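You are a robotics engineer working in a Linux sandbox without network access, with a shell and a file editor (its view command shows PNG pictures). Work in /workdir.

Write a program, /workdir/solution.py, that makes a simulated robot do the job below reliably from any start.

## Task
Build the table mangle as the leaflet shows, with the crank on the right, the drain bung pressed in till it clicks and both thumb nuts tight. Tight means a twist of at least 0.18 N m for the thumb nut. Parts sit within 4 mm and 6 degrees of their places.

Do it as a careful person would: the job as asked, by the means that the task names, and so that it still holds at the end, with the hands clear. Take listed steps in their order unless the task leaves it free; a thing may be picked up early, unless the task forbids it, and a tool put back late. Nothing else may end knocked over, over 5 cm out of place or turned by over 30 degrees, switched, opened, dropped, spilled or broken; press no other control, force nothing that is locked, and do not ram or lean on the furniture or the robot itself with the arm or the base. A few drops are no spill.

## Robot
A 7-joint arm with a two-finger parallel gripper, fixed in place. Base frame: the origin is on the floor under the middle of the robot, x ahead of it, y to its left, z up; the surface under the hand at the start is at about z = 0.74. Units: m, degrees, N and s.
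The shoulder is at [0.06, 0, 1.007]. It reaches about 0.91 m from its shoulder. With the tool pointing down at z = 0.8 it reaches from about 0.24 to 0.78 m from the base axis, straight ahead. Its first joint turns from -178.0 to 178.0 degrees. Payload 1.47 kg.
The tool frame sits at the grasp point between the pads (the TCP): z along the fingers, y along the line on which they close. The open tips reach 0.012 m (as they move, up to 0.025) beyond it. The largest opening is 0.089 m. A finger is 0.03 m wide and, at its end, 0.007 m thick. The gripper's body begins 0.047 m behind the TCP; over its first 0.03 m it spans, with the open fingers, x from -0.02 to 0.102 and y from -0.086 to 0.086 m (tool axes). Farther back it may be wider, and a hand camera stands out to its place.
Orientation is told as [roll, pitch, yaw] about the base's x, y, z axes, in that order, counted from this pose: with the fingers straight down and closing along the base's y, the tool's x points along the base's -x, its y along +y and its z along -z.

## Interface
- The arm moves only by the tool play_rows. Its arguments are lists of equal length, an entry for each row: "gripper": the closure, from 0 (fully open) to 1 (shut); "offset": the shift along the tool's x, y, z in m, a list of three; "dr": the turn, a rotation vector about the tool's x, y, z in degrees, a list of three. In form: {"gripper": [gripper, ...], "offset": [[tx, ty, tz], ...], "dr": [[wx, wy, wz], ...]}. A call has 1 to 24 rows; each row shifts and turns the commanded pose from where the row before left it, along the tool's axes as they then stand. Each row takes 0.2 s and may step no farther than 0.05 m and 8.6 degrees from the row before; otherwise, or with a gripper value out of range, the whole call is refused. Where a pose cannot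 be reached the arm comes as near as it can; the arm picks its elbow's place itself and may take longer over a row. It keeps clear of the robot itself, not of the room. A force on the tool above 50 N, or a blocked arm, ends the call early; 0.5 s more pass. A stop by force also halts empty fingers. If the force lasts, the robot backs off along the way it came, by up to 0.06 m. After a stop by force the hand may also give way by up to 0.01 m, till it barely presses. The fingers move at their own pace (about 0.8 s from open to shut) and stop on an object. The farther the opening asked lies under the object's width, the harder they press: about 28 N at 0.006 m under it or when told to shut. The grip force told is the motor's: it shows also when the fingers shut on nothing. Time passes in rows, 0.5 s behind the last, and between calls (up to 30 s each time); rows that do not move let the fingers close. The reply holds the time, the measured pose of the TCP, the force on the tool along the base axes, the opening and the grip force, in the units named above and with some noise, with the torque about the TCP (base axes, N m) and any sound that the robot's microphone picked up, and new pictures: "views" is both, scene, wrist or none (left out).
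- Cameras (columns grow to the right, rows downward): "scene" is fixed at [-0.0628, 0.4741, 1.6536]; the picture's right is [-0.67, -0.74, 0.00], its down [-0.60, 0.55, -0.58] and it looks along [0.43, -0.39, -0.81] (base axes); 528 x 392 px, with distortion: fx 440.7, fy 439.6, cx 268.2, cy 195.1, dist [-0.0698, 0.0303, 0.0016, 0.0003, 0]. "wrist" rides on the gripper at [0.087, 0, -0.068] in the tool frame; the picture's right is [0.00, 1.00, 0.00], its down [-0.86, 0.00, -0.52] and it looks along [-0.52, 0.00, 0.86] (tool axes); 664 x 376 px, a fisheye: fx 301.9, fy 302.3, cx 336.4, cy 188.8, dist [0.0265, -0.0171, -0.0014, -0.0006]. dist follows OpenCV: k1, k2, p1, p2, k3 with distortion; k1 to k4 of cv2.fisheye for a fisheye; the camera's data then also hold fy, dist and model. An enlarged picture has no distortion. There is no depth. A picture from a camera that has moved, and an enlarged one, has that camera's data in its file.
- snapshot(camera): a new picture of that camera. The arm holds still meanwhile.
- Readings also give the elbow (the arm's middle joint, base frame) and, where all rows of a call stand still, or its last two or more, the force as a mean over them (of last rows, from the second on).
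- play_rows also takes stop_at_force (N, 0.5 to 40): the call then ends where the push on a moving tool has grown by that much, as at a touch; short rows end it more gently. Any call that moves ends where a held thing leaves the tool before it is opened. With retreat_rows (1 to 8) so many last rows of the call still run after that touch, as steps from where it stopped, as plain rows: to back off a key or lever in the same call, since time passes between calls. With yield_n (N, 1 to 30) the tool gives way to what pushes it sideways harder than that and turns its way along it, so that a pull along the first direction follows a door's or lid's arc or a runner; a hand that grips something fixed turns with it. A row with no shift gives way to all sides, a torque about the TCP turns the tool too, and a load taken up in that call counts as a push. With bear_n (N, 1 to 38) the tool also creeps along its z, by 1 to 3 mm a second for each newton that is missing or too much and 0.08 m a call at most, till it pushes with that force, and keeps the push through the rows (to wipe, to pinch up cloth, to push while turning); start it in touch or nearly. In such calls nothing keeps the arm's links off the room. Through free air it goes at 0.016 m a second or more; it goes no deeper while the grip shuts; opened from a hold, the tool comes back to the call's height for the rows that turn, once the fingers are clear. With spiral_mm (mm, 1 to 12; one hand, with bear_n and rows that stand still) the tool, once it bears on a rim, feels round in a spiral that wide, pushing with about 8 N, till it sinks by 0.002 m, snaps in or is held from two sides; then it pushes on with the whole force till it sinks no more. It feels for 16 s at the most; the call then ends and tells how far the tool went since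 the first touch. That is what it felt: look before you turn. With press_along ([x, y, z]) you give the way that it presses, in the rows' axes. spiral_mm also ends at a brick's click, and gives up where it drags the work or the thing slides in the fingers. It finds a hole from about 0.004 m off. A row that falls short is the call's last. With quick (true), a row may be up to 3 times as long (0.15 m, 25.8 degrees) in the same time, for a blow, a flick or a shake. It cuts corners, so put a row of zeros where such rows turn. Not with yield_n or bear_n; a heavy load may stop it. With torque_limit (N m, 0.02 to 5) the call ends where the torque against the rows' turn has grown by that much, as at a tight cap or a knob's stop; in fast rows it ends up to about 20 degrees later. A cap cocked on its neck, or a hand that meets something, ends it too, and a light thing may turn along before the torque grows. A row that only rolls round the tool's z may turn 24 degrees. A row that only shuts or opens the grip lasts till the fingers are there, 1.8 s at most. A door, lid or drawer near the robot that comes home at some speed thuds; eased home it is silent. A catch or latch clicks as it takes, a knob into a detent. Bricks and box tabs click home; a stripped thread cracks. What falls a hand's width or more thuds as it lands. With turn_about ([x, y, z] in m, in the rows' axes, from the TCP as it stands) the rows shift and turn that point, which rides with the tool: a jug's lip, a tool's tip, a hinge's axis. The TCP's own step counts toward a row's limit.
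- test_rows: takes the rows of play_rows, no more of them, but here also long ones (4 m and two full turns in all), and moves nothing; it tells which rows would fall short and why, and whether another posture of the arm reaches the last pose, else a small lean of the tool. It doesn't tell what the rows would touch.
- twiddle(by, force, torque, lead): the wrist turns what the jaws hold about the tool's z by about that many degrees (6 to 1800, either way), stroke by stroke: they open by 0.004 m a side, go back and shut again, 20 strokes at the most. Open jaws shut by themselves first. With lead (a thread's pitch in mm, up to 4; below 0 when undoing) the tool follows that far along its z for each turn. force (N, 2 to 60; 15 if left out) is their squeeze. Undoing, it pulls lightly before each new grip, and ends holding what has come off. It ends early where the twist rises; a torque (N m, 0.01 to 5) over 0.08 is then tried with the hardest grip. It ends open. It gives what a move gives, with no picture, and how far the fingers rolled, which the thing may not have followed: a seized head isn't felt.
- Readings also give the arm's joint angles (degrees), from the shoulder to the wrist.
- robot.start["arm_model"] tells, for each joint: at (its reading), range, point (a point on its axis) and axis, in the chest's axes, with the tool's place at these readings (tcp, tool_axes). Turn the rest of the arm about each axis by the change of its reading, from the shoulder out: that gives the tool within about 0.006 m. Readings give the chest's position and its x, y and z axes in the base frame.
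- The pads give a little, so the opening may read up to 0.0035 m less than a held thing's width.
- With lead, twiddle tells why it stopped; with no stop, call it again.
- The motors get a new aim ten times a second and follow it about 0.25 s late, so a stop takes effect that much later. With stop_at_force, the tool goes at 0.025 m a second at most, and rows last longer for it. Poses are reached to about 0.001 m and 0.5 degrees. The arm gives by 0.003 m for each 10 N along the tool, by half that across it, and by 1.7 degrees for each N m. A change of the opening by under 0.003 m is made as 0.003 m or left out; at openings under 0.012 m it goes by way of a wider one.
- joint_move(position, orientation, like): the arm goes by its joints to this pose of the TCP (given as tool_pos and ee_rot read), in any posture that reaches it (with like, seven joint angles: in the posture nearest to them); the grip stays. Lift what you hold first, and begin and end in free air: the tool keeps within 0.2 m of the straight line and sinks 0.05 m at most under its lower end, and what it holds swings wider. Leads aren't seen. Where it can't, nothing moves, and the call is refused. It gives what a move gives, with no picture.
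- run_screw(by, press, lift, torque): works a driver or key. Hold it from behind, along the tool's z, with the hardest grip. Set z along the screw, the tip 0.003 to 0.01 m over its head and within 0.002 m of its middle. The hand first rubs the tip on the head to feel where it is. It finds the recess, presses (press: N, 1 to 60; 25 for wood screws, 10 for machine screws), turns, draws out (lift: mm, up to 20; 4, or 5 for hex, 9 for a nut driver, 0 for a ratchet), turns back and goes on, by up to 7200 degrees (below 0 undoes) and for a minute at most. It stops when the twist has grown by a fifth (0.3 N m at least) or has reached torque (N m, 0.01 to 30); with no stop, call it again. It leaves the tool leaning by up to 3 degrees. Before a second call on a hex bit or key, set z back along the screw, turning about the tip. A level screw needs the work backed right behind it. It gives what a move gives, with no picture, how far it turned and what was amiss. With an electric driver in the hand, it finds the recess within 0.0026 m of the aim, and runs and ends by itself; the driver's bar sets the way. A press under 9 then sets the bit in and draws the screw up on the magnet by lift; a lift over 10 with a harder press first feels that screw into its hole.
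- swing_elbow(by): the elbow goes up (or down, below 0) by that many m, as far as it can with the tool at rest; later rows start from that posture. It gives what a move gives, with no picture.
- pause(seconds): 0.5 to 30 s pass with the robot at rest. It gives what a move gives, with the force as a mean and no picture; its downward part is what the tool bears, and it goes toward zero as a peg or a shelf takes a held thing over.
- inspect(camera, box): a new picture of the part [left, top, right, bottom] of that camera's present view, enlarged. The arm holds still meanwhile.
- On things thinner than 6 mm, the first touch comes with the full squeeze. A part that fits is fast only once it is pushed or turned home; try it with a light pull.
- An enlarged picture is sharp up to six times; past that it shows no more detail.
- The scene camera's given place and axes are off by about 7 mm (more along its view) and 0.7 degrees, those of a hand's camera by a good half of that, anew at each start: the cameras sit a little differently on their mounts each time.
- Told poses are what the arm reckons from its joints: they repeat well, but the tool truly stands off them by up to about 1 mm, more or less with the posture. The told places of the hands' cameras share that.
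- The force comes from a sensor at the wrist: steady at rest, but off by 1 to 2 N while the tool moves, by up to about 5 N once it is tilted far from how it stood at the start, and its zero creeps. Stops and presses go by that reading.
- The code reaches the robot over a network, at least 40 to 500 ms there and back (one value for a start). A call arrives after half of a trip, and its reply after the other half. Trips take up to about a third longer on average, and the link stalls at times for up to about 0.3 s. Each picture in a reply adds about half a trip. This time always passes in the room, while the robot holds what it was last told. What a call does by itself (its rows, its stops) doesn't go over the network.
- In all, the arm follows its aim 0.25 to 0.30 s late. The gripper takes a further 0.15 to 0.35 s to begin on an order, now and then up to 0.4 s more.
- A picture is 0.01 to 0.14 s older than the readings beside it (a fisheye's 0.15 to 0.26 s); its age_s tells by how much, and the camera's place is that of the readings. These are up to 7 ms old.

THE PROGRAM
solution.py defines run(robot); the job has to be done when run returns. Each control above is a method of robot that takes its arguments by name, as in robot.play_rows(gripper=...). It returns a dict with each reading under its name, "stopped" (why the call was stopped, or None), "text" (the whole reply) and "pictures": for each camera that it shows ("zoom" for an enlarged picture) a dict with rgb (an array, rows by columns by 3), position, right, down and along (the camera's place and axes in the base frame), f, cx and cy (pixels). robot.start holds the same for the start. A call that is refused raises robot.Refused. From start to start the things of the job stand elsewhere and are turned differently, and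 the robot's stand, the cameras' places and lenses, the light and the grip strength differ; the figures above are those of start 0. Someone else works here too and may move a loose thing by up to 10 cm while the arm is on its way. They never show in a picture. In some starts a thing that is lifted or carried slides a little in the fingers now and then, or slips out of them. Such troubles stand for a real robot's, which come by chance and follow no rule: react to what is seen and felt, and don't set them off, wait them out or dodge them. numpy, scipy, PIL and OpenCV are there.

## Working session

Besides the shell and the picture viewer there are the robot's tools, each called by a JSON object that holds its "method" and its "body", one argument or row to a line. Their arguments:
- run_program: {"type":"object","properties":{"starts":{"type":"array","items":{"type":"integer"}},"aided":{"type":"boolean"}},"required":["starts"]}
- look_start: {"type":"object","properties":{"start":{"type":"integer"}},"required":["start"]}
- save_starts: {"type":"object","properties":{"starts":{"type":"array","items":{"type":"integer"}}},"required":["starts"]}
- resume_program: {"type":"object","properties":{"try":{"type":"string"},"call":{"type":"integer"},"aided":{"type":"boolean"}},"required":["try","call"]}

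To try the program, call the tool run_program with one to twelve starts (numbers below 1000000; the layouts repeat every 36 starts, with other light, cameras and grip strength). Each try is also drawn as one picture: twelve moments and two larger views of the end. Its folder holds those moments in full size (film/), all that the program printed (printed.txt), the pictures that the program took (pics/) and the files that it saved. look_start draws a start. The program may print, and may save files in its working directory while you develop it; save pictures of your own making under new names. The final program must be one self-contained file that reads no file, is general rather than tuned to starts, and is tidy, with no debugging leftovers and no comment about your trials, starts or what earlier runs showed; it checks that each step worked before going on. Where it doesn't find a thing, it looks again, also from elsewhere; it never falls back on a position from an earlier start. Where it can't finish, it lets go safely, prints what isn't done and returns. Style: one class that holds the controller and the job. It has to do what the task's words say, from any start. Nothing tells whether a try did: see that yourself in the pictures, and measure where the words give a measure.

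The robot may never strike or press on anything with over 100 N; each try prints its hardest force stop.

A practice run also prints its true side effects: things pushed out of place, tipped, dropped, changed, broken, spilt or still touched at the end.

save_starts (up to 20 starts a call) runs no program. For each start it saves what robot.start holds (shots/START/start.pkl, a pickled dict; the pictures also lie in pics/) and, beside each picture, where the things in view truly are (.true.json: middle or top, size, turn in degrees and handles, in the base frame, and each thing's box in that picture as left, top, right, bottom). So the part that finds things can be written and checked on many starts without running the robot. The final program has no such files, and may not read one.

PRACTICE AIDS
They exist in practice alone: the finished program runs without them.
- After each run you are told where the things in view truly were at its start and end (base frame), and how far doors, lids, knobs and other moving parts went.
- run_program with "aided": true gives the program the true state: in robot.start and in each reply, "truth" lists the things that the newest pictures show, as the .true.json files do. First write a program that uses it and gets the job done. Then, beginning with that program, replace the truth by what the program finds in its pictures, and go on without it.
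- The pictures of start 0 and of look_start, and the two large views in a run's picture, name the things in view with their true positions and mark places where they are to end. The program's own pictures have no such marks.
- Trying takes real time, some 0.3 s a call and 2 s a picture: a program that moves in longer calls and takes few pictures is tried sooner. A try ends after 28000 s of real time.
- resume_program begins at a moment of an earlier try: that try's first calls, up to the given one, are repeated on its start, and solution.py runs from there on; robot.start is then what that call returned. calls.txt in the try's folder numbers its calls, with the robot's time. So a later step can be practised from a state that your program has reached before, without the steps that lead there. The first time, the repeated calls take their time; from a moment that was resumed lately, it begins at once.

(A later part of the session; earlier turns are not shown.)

```bash
cd /workdir && ls src dev runs && wc -l src/* && cat dev/build.sh
```

```text
dev:
C0.npy
ba.py
base.py
build.sh
cal0.npy
core.py
eng.py
h_log.py
h_survey.py
lab.py
m1.py
m2.py
m3.py
m4.py
m5.py
t1.py
t2.py
t3.py
t4.py
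tools.py

runs:
002_start1
004_start0
005_start0
006_start0
007_start0
008_start0
009_start0
010_start16
010_start32
011_start10
011_start11
011_start28
011_start3
011_start33
011_start8
011_start9

src:
a_geometry.py
b_models.py
c_vision.py
d_arm.py
e_class.py
f_job.py
  157 src/a_geometry.py
  155 src/b_models.py
  254 src/c_vision.py
   64 src/d_arm.py
  476 src/e_class.py
   84 src/f_job.py
 1190 total
#!/bin/bash
# usage: build.sh harness.py  (no argument: the final program)
cd /workdir; cat src/[a-y]_*.py > dev/core.py
if [ -n "$1" ]; then cat dev/core.py dev/$1 > solution.py; else cat dev/core.py src/z_run.py > solution.py; fi
python3 -m py_compile solution.py && python3 -m pyflakes solution.py 2>/dev/null | head; wc -l solution.py
```

```bash
cd /workdir && cat src/a_geometry.py src/b_models.py
```

```text
"""Builds the table mangle in the leaflet's order.

Lengths are in mm and angles in degrees; a pose is a 4 x 4 matrix. Every part has a model
made of convex solids, which serves to find it in pictures and to keep the hand clear of it.
The frame's axes: x toward the crank, y toward the back, z up from the board.
"""
from functools import lru_cache
from itertools import product
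from types import SimpleNamespace as Record

import cv2
import numpy as np
from numpy.linalg import inv, norm
from scipy.spatial import ConvexHull
from scipy.spatial.transform import Rotation


# ---------------------------------------------------------------- poses and solids

def shift(x=0.0, y=0.0, z=0.0):
    pose = np.eye(4)
    pose[:3, 3] = x, y, z
    return pose


def twist(vector):
    """The turn about a rotation vector."""
    pose = np.eye(4)
    pose[:3, :3] = Rotation.from_rotvec(vector, degrees=True).as_matrix()
    return pose


def spin(axis, angle):
    return twist(np.eye(3)["xyz".index(axis)] * angle)


def turn_of(pose):
    return Rotation.from_matrix(pose[:3, :3]).as_rotvec(degrees=True)


def apply(pose, points):
    return np.asarray(points) @ pose[:3, :3].T + pose[:3, 3]


def unit(vector):
    return vector / (norm(vector, axis=-1, keepdims=True) + 1e-12)


def wrap(angle):
    return (angle + 180) % 360 - 180


def bearing_of(vector):
    return np.degrees(np.arctan2(vector[1], vector[0]))


def angle_between(a, b):
    return np.degrees(np.arccos(np.clip(unit(a) @ unit(b), -1, 1)))


def swing(a, b):
    """The rotation vector of the shortest turn from direction a to direction b."""
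    axis = np.cross(a, b)
    return angle_between(a, b) * (unit(axis) if norm(axis) > 1e-9 else np.array([1.0, 0, 0]))


UP = np.array([0.0, 0.0, 1.0])
FINGERS_DOWN = spin("x", 180)


def block(xs, ys, zs):
    return np.array(list(product(xs, ys, zs)), float)


def lathe(profile, axis="z", at=(0, 0, 0), sides=32):
    """A round solid from (place on the axis, radius) pairs."""
    angles = np.arange(sides) * 2 * np.pi / sides
    points = np.array([(r * np.cos(a), r * np.sin(a), h) for h, r in profile for a in angles])
    return np.roll(points, "xyz".index(axis) - 2, axis=1) + at


def edge_points(hull, spacing):
    """Points along a hull's edges: place, direction and the normals of the two faces."""
    face, side = np.nonzero(hull.neighbors > np.arange(len(hull.neighbors))[:, None])
    left, right = hull.equations[face, :3], hull.equations[hull.neighbors[face, side], :3]
    start = hull.points[hull.simplices[face, (side + 1) % 3]]
    span = hull.points[hull.simplices[face, (side + 2) % 3]] - start
    length = norm(span, axis=1) * ((left * right).sum(1) < 0.9999)
    ends = np.cumsum(length)
    marks = np.arange(spacing / 2, ends[-1], spacing)
    edge = np.searchsorted(ends, marks)
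    along = 1 - (ends[edge] - marks) / length[edge]
    return start[edge] + along[:, None] * span[edge], unit(span[edge]), left[edge], right[edge]


def model_of(solids, spacing):
    """A body made of convex solids, with points on the edges that can show."""
    hulls = [ConvexHull(solid) for solid in solids]
    faces = [np.unique(hull.equations.round(5), axis=0) for hull in hulls]
    corners = [hull.points[hull.vertices] for hull in hulls]
    points, tangents, left, right = map(np.vstack, zip(*(edge_points(h, spacing) for h in hulls)))
    angles = (np.arange(16)[:, None] + 0.5) * np.pi / 8
    across = np.cross(tangents, left)
    ring = points[:, None] + 0.15 * (np.cos(angles) * left[:, None] + np.sin(angles) * across[:, None])
    buried = np.zeros(ring.shape[:2], bool)
    for planes, solid in zip(faces, corners):
        near = ((points > solid.min(0) - 1) & (points < solid.max(0) + 1)).all(1)
        buried[near] |= (ring[near] @ planes[:, :3].T + planes[:, 3]).max(2) < 1e-4
    count = buried.sum(1)
    sharp = (left * right).sum(1) < 0.93
    keep = np.where(sharp, (count != 8) & (count < 15), count <= 8)
    _, sparse = np.unique(np.floor(points[keep] / 3), axis=0, return_index=True)
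    low, high = np.vstack(corners).min(0), np.vstack(corners).max(0)
    return Record(faces=faces, corners=corners, points=points[keep], tangents=tangents[keep],
                  left=left[keep], right=right[keep], sharp=sharp[keep], skin=points[keep][sparse],
                  bounds=[(solid.min(0), solid.max(0)) for solid in corners],
                  middle=(low + high) / 2, radius=norm(high - low) / 2)


def hidden_by(model, eye, points):
    """Which of the points the model hides from the eye (all in the model's axes)."""
    ray = eye - points
    length = norm(ray, axis=1, keepdims=True)
    hidden = np.zeros(len(points), bool)
    for planes in model.faces:
        rate = (ray / length) @ planes[:, :3].T
        cross = -(points @ planes[:, :3].T + planes[:, 3] + 0.05) / np.where(abs(rate) < 1e-9, 1e-9, rate)
        enter = np.where(rate < -1e-9, cross, 0).max(1)
        leave = np.where(rate >= -1e-9, cross, length).min(1)
        hidden |= leave - np.maximum(enter, 0) > 0.3
    return hidden


def distance_to(model, points, limit):
    """How far the nearest of the points is from the model, up to the limit."""
    for planes, (low, high) in zip(model.faces, model.bounds):
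        outside = np.maximum(low - points, points - high).max(1)
        near = outside < limit
        if near.any():
            depth = (points[near] @ planes[:, :3].T + planes[:, 3]).max(1)
            limit = min(limit, np.maximum(depth, outside[near]).min())
    return limit


def lowest_point(bodies):
    return min(apply(pose, corners)[:, 2].min() for model, pose in bodies for corners in model.corners)


def clearance(bodies, obstacles, limit):
    """The least gap between two lists of (model, pose), up to the limit."""
    for (model, pose), (other, other_pose) in product(bodies, obstacles):
        between = inv(other_pose) @ pose
        if norm(apply(between, model.middle) - other.middle) < model.radius + other.radius + limit:
            limit = distance_to(other, apply(between, model.skin), limit)
            limit = distance_to(model, apply(inv(between), other.skin), limit)
    return limit


# ---------------------------------------------------------------- the kit and the hand

SIDES = (-1, 1)
BOARD_HEIGHT = 749.0
BOARD = block((-400, 400), (-145, 185), [0])
POST_X, POST_TOP, STUD_Y, STUD_TOP = 105.0, 171.0, 20.5, 195.0


def frame_solids():
    solids = [block((-125, 125), (-60, 68), (0, 13))]
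    post = ((11.45, 13), (28, 13), (28, POST_TOP), (13.45, POST_TOP), (11.45, POST_TOP - 3.2))
    for s in SIDES:
        solids += [np.array([(s * x, t * y, z) for x in (96, 114) for y, z in post]) for t in SIDES]
        solids += [block((s * 96, s * 114), (-11.45, 11.45), (13, 50)),
                   lathe(((POST_TOP, 3), (STUD_TOP - 1, 3), (STUD_TOP, 2)), at=(s * POST_X, s * STUD_Y, 0)),
                   block((-50, 50), (s * 45, s * 48), (13, 17)),
                   block((s * 90, s * 93), (-20, 20), (13, 17)),
                   block((s * 72, s * 86.3), (50, 54.6), (13, 40)),
                   block((s * 72, s * 86.3), (61.2, 66), (13, 40)),
                   block((s * 86.3, s * 90.7), (50, 66), (13, 37))]
    return solids


def pan_solids():
    solids = [block((-88, 88), (-43, 43), (0, 3.5)), lathe(((3.5, 5.5), (3.7, 5.5)), at=(55, -28, 0))]
    for s in SIDES:
        solids += [block((-88, 88), (s * 40.6, s * 43), (3.5, 20)),
                   block((s * 85.6, s * 88), (-40.6, 40.6), (3.5, 20))]
    return solids


def bung_solids():
    return [lathe(((4, 8.5), (24.5, 8.5), (26, 7))), lathe(((0, 4), (1.5, 5), (4, 5)))]


def flanges(foot, top):
    """The four lips by which a slider embraces the posts."""
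    outline = ((12.5, foot), (12.5, top), (9.55, top), (9.55, foot + 3), (11, foot))
    return [np.array([(s * x, t * y, z) for y in (10.95, 15.4) for x, z in outline])
            for s in SIDES for t in SIDES]


def bearing_solids():
    base = ((9, 0), (10.95, 2.5), (10.95, 14))
    cheek = ((5.5, 14), (10.95, 14), (10.95, 26), (9, 26), (5.5, 21))
    return ([np.array([(x, s * y, z) for x in (-12.5, 12.5) for s in SIDES for y, z in base])]
            + [np.array([(x, s * y, z) for x in (-12.5, 12.5) for y, z in cheek]) for s in SIDES]
            + flanges(0, 26))


def block_solids():
    body = ((8, 0), (10.95, 5), (10.95, 24))
    return ([np.array([(x, s * y, z) for x in (-12.5, 12.5) for s in SIDES for y, z in body]),
             lathe(((24, 3.95), (30, 3.95), (33, 2.75)))] + flanges(6, 24))


def roller_body():
    return lathe(((-85, 20), (-83, 22), (83, 22), (85, 20)), "x")


def crank_roller_solids():
    return [roller_body(), lathe(((-91, 12), (91, 12)), "x"), lathe(((-116, 5), (134, 5)), "x")]


def crank_solids():
    return [block((134, 138), (-7.6, 52), (-8, 8)), lathe(((138, 7), (171, 7)), "x", at=(0, 45, 0))]


def plain_roller_solids():
    return [roller_body(), lathe(((-94, 13), (-92, 15), (92, 15), (94, 13)), "x"),
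            lathe(((-114, 11), (114, 11)), "x")]


def spring_solids():
    return [lathe(((0, 7.8), (21.3, 7.8))), lathe(((21.3, 5.4), (21.5, 5.4)))]


def bar_solids():
    return [block((-120, 120), (-28, 28), (0, 12))] + [
        lathe(((12, 3.75), (12.2, 3.75)), at=(s * POST_X, s * STUD_Y, 0)) for s in SIDES]


def nut_solids():
    return [lathe(((5, 14.55), (16, 14.55))), lathe(((0, 11), (5, 11))), lathe(((16, 3.15), (16.2, 3.15)))]


def guard_solids():
    return [block((-85, 85), (-2.5, 2.5), (0, 60))]


def kit():
    """What is known of each kind of part.

    size: of its painted body. period: the turn about its z that leaves it the same (0: any).
    rests: the ways it lies, the usual one first. slack: how much higher and more tilted it may lie.
    """
    def kind(solids, paint, count, size, period, rests, slack=(0, 0, 0)):
        model = model_of(solids, 0.7 if max(size) < 40 else 2)
        rests = [shift(*-apply(rest, model.middle)[:2], -lowest_point([(model, rest)])) @ rest for rest in rests]
        return Record(model=model, paint=paint, count=count, size=np.array(size), period=period, rests=rests,
                      slack=slack, small=max(size) < 40)

    upright, on_side, on_end, upturned = np.eye(4), spin("x", 90), spin("y", 90), spin("x", 180)
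    kinds = {
        "pan": kind(pan_solids(), "steel", 1, (176, 86, 20), 360, [upright], (2, 2, 2)),
        "bung": kind(bung_solids(), "black", 1, (17, 17, 26), 0, [upright, on_end, upturned]),
        "bearing": kind(bearing_solids(), "gold", 2, (25, 28, 26), 180, [upright, on_end, on_side, upturned]),
        "crank roller": kind(crank_roller_solids() + crank_solids(), "cream", 1, (170, 44, 44), 360,
                             [spin("x", -19), spin("x", -161)], (6, 8, 2)),
        "plain roller": kind(plain_roller_solids(), "slate", 1, (170, 44, 44), 180, [upright], (7, 0, 2)),
        "block": kind(block_solids(), "black", 2, (25, 28, 30), 180, [upright, on_end, on_side, upturned]),
        "spring": kind(spring_solids(), "wire", 2, (16, 16, 21), 0, [upright, on_end]),
        "bar": kind(bar_solids(), "copper", 1, (240, 56, 12), 180, [upright], (9, 3, 4)),
        "nut": kind(nut_solids(), "gold", 2, (29, 29, 16), 0, [upright, upturned, on_end]),
        "guard": kind(guard_solids(), "blue", 1, (170, 5, 60), 180, [upright, on_side], (2, 5, 1))}
    for name, entry in kinds.items():
        entry.name = name
    return kinds


FULL_OPENING = 88.8


def tip_reach(gap):
    """How far the finger tips stand beyond the TCP; the fingers swing on 55 mm links."""
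    return 12 + 55 * (np.sqrt(1 - (gap / 110 - 0.149) ** 2) - 0.7644)


@lru_cache(maxsize=None)
def fingers_model(gap):
    half, tip = gap / 2, tip_reach(gap)
    solids = []
    for s in SIDES:
        solids += [block((-15, 15), (s * half, s * (half + 7)), (tip - 42, tip)),
                   block((-15, 15), (s * (half + 7), s * (half + 13.5)), (tip - 42, tip - 13)),
                   np.vstack([block((-15, 15), (s * (half + 2), s * (half + 20)), [tip - 42]),
                              block((-15, 15), (s * (half + 12), s * (half + 42)), [tip - 66])]),
                   np.vstack([block((-8, 8), (s * (half + 20), s * (half + 42)), [tip - 66]),
                              block((-8, 8), (s * 40, s * 50), [-98])])]
    return model_of(solids, 3)


def hand_solids():
    """The gripper's body, the camera on its strut, the box across from it and the wrist."""
    return [np.vstack([block((-20, 20), (-50, 50), [-47]), block((-37, 37), (-52, 52), [-150])]),
            block((74, 112), (-15, 15), (-100, -56)),
            np.vstack([block((84, 92), (-6, 6), (-92, -78)), block((26, 34), (-6, 6), (-142, -126))]),
            block((-58, -28), (-25, 25), (-140, -80)),
            lathe(((-290, 46), (-150, 46)), sides=12)]


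def leaflet_solids():
    return [np.vstack([block((-212, 212), (188, 340), [-9]), block((-212, 212), (333, 345), [280])])]
```

```bash
cd /workdir && cat src/c_vision.py src/d_arm.py
```

```text
# ---------------------------------------------------------------- pictures

def view_of(picture):
    """A picture with its camera's pose as told."""
    u, _, w = np.linalg.svd(np.array([picture["right"], picture["down"], picture["along"]]).T)
    pose = shift(*np.array(picture["position"]) * 1000)
    pose[:3, :3] = u @ w
    rgb = np.asarray(picture["rgb"], np.float32)
    return Record(told=pose, pose=pose, lens=picture.get("model"), dist=picture.get("dist"),
                  focal=np.array([picture["f"], picture.get("fy", picture["f"])]),
                  centre=np.array([picture["cx"], picture["cy"]]), size=np.array(rgb.shape[1::-1]),
                  tone=cv2.GaussianBlur(np.log(rgb + 25), (0, 0), 0.8), fingers=[], maps={})


def pixels(view, points):
    """Where points, given in the camera's axes, show in its picture."""
    x, y, z = np.moveaxis(points, -1, 0)
    if view.lens == "fisheye":
        radius = np.hypot(x, y) + 1e-9
        angle = np.arctan2(radius, z)
        scale = angle * np.polyval([*view.dist[::-1], 1], angle ** 2) / radius
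    else:
        scale = 1 / np.maximum(z, 1)
        if view.lens == "radial":
            k1, k2, _, _, k3 = view.dist
            scale = scale * np.polyval([k3, k2, k1, 1], np.minimum((x * x + y * y) * scale ** 2, 1.5))
    return np.stack([x * scale, y * scale], -1) * view.focal + view.centre


def project(view, points):
    return pixels(view, apply(inv(view.pose), points))


def in_picture(view, spots, border=0):
    return ((spots > border) & (spots < view.size - 1 - border)).all(-1)


def sample(image, spots):
    spots = spots.astype(np.float32)
    return cv2.remap(image, spots[..., 0], spots[..., 1], cv2.INTER_LINEAR)


def unhidden(view, points, blockers):
    """Which of the points (base frame) are in the picture with nothing known before them."""
    clear = in_picture(view, project(view, points), 4)
    for model, pose in [*blockers, *view.fingers]:
        eye, local = apply(inv(pose), view.pose[:3, 3]), apply(inv(pose), points)
        ray = unit(local - eye)
        near = clear & (norm(np.cross(model.middle - eye, ray), axis=1) < model.radius)
        if near.any():
            clear[near] = ~hidden_by(model, eye, local[near])
    return clear


def outline(view, model, pose, blockers, most):
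    """The edge points that the view shows (base frame), their outward normals in the picture,
    and which of them lie on the model's rim."""
    eye = apply(inv(pose), view.pose[:3, 3])
    ray = eye - model.points
    left, right = (ray * model.left).sum(1) > 0, (ray * model.right).sum(1) > 0
    index = np.flatnonzero(np.where(model.sharp, left | right, left ^ right))
    index = index[in_picture(view, project(view, apply(pose, model.points[index])), 4)]
    index = index[::1 + len(index) // (2 * most)]
    index = index[~hidden_by(model, eye, model.points[index])]
    index = index[unhidden(view, apply(pose, model.points[index]), blockers)]
    points = apply(pose, model.points[index])
    along, outward = (project(view, points + 0.1 * way[index] @ pose[:3, :3].T) - project(view, points)
                      for way in (model.tangents, model.left + model.right))
    normals = unit(along[:, ::-1] * [1, -1])
    normals[(normals * outward).sum(1) < 0] *= -1
    return points, normals, (left ^ right)[index]


def edge_field(view, blur):
    """Edge strength and direction (as a doubled angle) at each pixel."""
    if ("edges", blur) not in view.maps:
        if blur:
            field = cv2.GaussianBlur(edge_field(view, 0), (0, 0), blur) * max(1, blur / 2.5)
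        else:
            dy, dx = np.gradient(view.tone, axis=(0, 1))
            field = np.dstack([(dx * dx - dy * dy).sum(2), 2 * (dx * dy).sum(2)])
            field /= (dx * dx + dy * dy).sum(2)[..., None] + 0.035 ** 2
        view.maps["edges", blur] = field
    return view.maps["edges", blur]


def nearest_edges(view, spots, normals, reach):
    """The offset along each normal to the likeliest edge within reach; NaN where there is none."""
    steps = np.arange(-reach - 1, reach + 2)
    line = spots[:, None] + steps[:, None] * normals[:, None]
    along = normals[:, None, ::-1] * [1, -1]
    tone = sum(sample(view.tone, line + k * along) for k in (-1.5, 0, 1.5)) / 3
    slope = norm(tone[:, 2:] - tone[:, :-2], axis=2)
    before, here, after = slope[:, :-2], slope[:, 1:-1], slope[:, 2:]
    peaks = (here >= after) & (here > before) & (here > 0.05)
    merit = peaks * np.minimum(here, 0.3 + 0.1 * here) * np.exp(-0.5 * (steps[2:-2] / (0.6 * reach)) ** 2)
    best = np.arange(len(spots)), merit.argmax(1)
    bend = np.minimum(before[best] - 2 * here[best] + after[best], -1e-9)
    offset = steps[2:-2][best[1]] + 0.5 * (before[best] - after[best]) / bend
    return np.where(peaks.any(1), offset, np.nan)


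def nudged(pose, pivot, change):
    """The pose shifted along and turned about the pivot's axes."""
    return pivot @ shift(*change[:3]) @ twist(change[3:]) @ inv(pivot) @ pose


def pixel_rates(view, points, normals, pivot):
    """How fast edge points move along their normals with each of the six changes about the pivot."""
    axes = pivot[:3, :3].T
    motions = [*np.broadcast_to(axes[:, None], (3, *points.shape)),
               *np.radians(np.cross(axes[:, None], points - pivot[:3, 3]))]
    moved = project(view, points + 0.01 * np.array(motions)) - project(view, points)
    return (moved * normals).sum(2).T / 0.01


def pivot_of(model, pose, axes):
    pivot = axes.copy()
    pivot[:3, 3] = apply(pose, model.middle)
    return pivot


def search(model, pose, views, spread, blockers=(), axes=np.eye(4), paint=None, rounds=5):
    """The pose near the given one that the views' edges (and paint) support best, and its score."""
    chance = np.random.default_rng(0)
    spread = np.array(spread, float)
    score = 0.0
    for _ in range(rounds):
        pivot = pivot_of(model, pose, axes)
        changes = chance.uniform(-1, 1, (240, 6)) * spread
        changes[0] = 0
        turns = Rotation.from_rotvec(changes[:, 3:], degrees=True).as_matrix().transpose(0, 2, 1)
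        total, count = np.zeros(len(changes)), 0
        for view in views:
            points, normals, rim = outline(view, model, pose, blockers, 120)
            if len(points) < 12:
                continue
            spots = pixels(view, apply(inv(view.pose) @ pivot,
                                       apply(inv(pivot), points) @ turns + changes[:, None, :3]))
            wander = np.sqrt(((spots - spots[0]) ** 2).sum(2).mean())
            blur = int(2 ** np.clip(np.round(np.log2(wander / 4 + 0.1)), 0, 4))
            doubled = np.c_[normals[:, 0] ** 2 - normals[:, 1] ** 2, 2 * normals[:, 0] * normals[:, 1]]
            total += (sample(edge_field(view, blur), spots) * doubled).sum((1, 2))
            if paint:
                field, step = paint_field(view, paint, blur), (1 + blur) * normals * rim[:, None]
                total += (sample(field, spots - step) - 0.7 * sample(field, spots + step)).sum(1)
            count += len(points)
        if not count:
            return pose, 0.0
        pose, score = nudged(pose, pivot, changes[total.argmax()]), total.max() / count
        spread *= 0.55
    return pose, score


def fit(model, pose, views, doubt, blockers=(), axes=np.eye(4), reaches=(5, 4, 3, 3), mount_doubt=None):
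    """Draws the model's edges onto the views' edges by weighted least squares.

    doubt is how far off each of the six changes may be. With mount_doubt the cameras' common
    mounting error is fitted too and the views are put right. Gives the pose and the share of
    edge points that then lie on an edge.
    """
    doubt = np.r_[doubt, np.zeros(6) if mount_doubt is None else mount_doubt]
    moved, support, count = np.zeros(12), 0.0, 0
    for reach in reaches:
        pivot = pivot_of(model, pose, axes)
        rates, offsets = [np.zeros((0, 12))], [np.zeros(0)]
        for view in views:
            points, normals, _ = outline(view, model, pose, blockers, 700)
            if len(points):
                offsets.append(nearest_edges(view, project(view, points), normals, reach))
                rates.append(np.c_[pixel_rates(view, points, normals, pivot),
                                   -pixel_rates(view, points, normals, view.pose)] * doubt)
        rates, offsets = np.vstack(rates), np.concatenate(offsets)
        count, found = len(offsets), np.isfinite(offsets)
        if found.sum() < 12:
            return Record(pose=pose, support=0.0, count=count)
        rates, offsets, step = rates[found], offsets[found], np.zeros(12)
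        for _ in range(5):
            misfit = offsets - rates @ step
            weights = min(1, 60 / len(offsets)) / (1 + (misfit / max(0.7, reach / 4)) ** 2)
            step = np.linalg.solve((rates.T * weights) @ rates + np.eye(12), (rates.T * weights) @ offsets - moved)
        moved += step
        support = (abs(offsets - rates @ step) < 1.3).sum() / count
        pose = nudged(pose, pivot, step[:6] * doubt[:6])
        for view in views if mount_doubt is not None else ():
            view.pose = nudged(view.pose, view.pose, step[6:] * doubt[6:])
    return Record(pose=pose, support=support, count=count)


# Ranges of red over green, green over blue and brightness (logarithms), told from the board's wood.
PAINTS = {"red": ((0.2, 3), (-0.6, -0.08), (-3, 1)),
          "gold": ((-0.1, 0.5), (0.22, 2), (-3, 1)),
          "black": ((-0.2, 0.1), (-0.4, -0.06), (-3, -0.7)),
          "wire": ((-0.14, 0.06), (-0.35, -0.07), (-3, 1)),
          "steel": ((-0.16, -0.03), (-0.35, -0.15), (-0.7, 1)),
          "slate": ((-0.28, -0.13), (-0.4, -0.21), (-1.1, -0.05)),
          "cream": ((-0.11, 0), (-0.18, -0.05), (-0.3, 1)),
          "copper": ((0.12, 0.42), (-0.1, 0.22), (-1.3, -0.2)),
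          "blue": ((-0.8, 0.1), (-1.2, -0.33), (-2, 0.3))}
PAINT_SOFTNESS = (0.05, 0.06, 0.25)
WOOD = (0.1, 0.23)


def colours(view):
    red, green, blue = np.moveaxis(view.tone, 2, 0)
    return np.dstack([red - green, green - blue, green])


def wood_of(view):
    """The colour of the board in this view: the commonest of the bright, mildly warm ones."""
    colour = colours(view)[::4, ::4].reshape(-1, 3)
    woody = colour[(abs(colour[:, :2] - WOOD) < (0.12, 0.13)).all(1) & (colour[:, 2] > 4.5)]
    if len(woody) < 0.04 * len(colour):
        return np.array([*WOOD, 5.25])
    return np.median(woody[woody[:, 2] >= np.percentile(woody[:, 2], 35)], axis=0)


def paint_field(view, paint, blur):
    """How much each pixel looks like the given paint, from 0 to 1."""
    if (paint, blur) not in view.maps:
        if blur:
            field = cv2.GaussianBlur(paint_field(view, paint, 0), (0, 0), blur)
        else:
            colour = colours(view) - wood_of(view).astype(np.float32)
            low, high = np.array(PAINTS[paint], np.float32).T
            field = np.clip(0.5 + np.minimum(colour - low, high - colour) / PAINT_SOFTNESS, 0, 1).min(2)
        view.maps[paint, blur] = field.astype(np.float32)
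    return view.maps[paint, blur]


def paint_spots(views, kind, model_pose, grid, blockers, count):
    """The places and turns, on a level grid, where a part's outline would best fit its paint."""
    seen, painted = np.full(grid.shape[:2], 0.3), np.zeros(grid.shape[:2])
    for view in views:
        clear = unhidden(view, grid.reshape(-1, 3), blockers).reshape(seen.shape)
        seen += clear
        painted += clear * sample(paint_field(view, kind.paint, 1), project(view, grid))
    cell = norm(grid[0, 1] - grid[0, 0])
    half = abs(model_pose[:2, :3]) @ kind.size / 2 + 2
    steps = np.arange(-round(norm(half) / cell) - 4, round(norm(half) / cell) + 5) * cell
    turns = range(0, 180, 10) if half.max() > 40 else [0]
    scores = []
    for turn in turns:
        beyond = (abs(np.dstack(np.meshgrid(steps, steps)) @ spin("z", turn)[:2, :2]) - half).max(2)
        inner, ring = beyond < 0, (beyond > 3) & (beyond < 13)
        scores.append(cv2.filter2D(painted / seen, -1, inner / inner.sum() - ring / ring.sum()))
    best, spots = np.max(scores, axis=0), []
    while len(spots) < count and best.max() > 0.12:
        cell_index = np.unravel_index(best.argmax(), best.shape)
        spots.append((grid[cell_index], turns[np.argmax(scores, axis=0)[cell_index]]))
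        best[norm(grid - grid[cell_index], axis=2) < 20 + half.max() / 2] = 0
    return spots


# ---------------------------------------------------------------- the arm's postures and ways

SHOULDER = np.array([60.0, 0.0, 1007.0])
UPPER_ARM, FOREARM = 297.7, 351.2
CAMERA_PLACE, CAMERA_AXIS = np.array([87.0, 0.0, -68.0]), np.array([-0.518, 0.0, 0.855])
READY_JOINTS = [0, -20, 0, 90, 0, 110, 0]


def posture(tool):
    """The wrist's place (from the shoulder), bend and roll for a tool pose, with the elbow up."""
    along = tool[:3, 2]
    flange = tool[:3, 3] - 247 * along - SHOULDER
    forearm = unit(flange * [1, 1, 0] - 100 * UP)
    for _ in range(5):
        outward = unit(forearm - (forearm @ along) * along)
        wrist = flange - 76 * outward
        span = norm(wrist)
        fold = np.arccos(np.clip((span ** 2 + FOREARM ** 2 - UPPER_ARM ** 2) / (2 * span * FOREARM), -1, 1))
        pitch = np.arcsin(wrist[2] / span) - fold - np.radians(12.75)
        forearm = np.cos(pitch) * unit(wrist * [1, 1, 0]) + np.sin(pitch) * UP
    return wrist, angle_between(forearm, along), angle_between(outward, tool[:3, 0])


def strain(tool):
    """0 for a tool pose that the arm takes with ease, 1 at the edge of what it can take."""
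    wrist, bend, roll = posture(tool)
    span, out = norm(wrist), wrist @ unit(tool[:3, 3] * [1, 1, 0])
    return max(0, (span - 590) / 52, (200 - span) / 55, (170 - out) / 90,
               (roll - 100) / 60, (35 - bend) / 22, (bend - 135) / 30)


def within_reach(tool):
    """The tool pose, drawn toward the robot as far as the arm's length needs."""
    while norm(posture(tool)[0]) > 642 and norm(tool[:2, 3]) > 400:
        tool = shift(*-4 * unit(tool[:3, 3] * [1, 1, 0])) @ tool
    return tool


def hand_at(heading, lean=0.0):
    """Fingers down, the camera toward the heading; a positive lean lowers the camera."""
    return spin("z", heading) @ spin("y", lean) @ FINGERS_DOWN


def blend(start, goal, count):
    """Poses from start to goal that turn the hand the way round that the wrist allows."""
    leans = [swing(-UP, pose[:3, 2]) for pose in (start, goal)]
    headings = [bearing_of((twist(-lean) @ pose)[:3, 0]) for lean, pose in zip(leans, (start, goal))]
    azimuths = [bearing_of(pose[:3, 3]) for pose in (start, goal)]
    headings = [azimuth + wrap(heading - azimuth) for heading, azimuth in zip(headings, azimuths)]
    ends = np.array([[*pose[:3, 3], *lean, heading] for pose, lean, heading in zip((start, goal), leans, headings)])
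    return [shift(*row[:3]) @ twist(row[3:6]) @ hand_at(row[6]) for row in np.linspace(*ends, count)]


def grip_of(at, heading, lean, width, play, cost=0.0):
    """A way to hold a part: the middle of the finger tips at a point, opening by play a side."""
    pose = shift(*at) @ hand_at(heading, lean) @ shift(z=-tip_reach(width))
    return Record(pose=pose, width=width, play=play, cost=cost + abs(lean) / 5)


def twins(kind, pose):
    """The poses that a part's symmetry makes equal to this one."""
    return [pose @ spin("z", turn) for turn in range(0, 360, kind.period or 15)]
```

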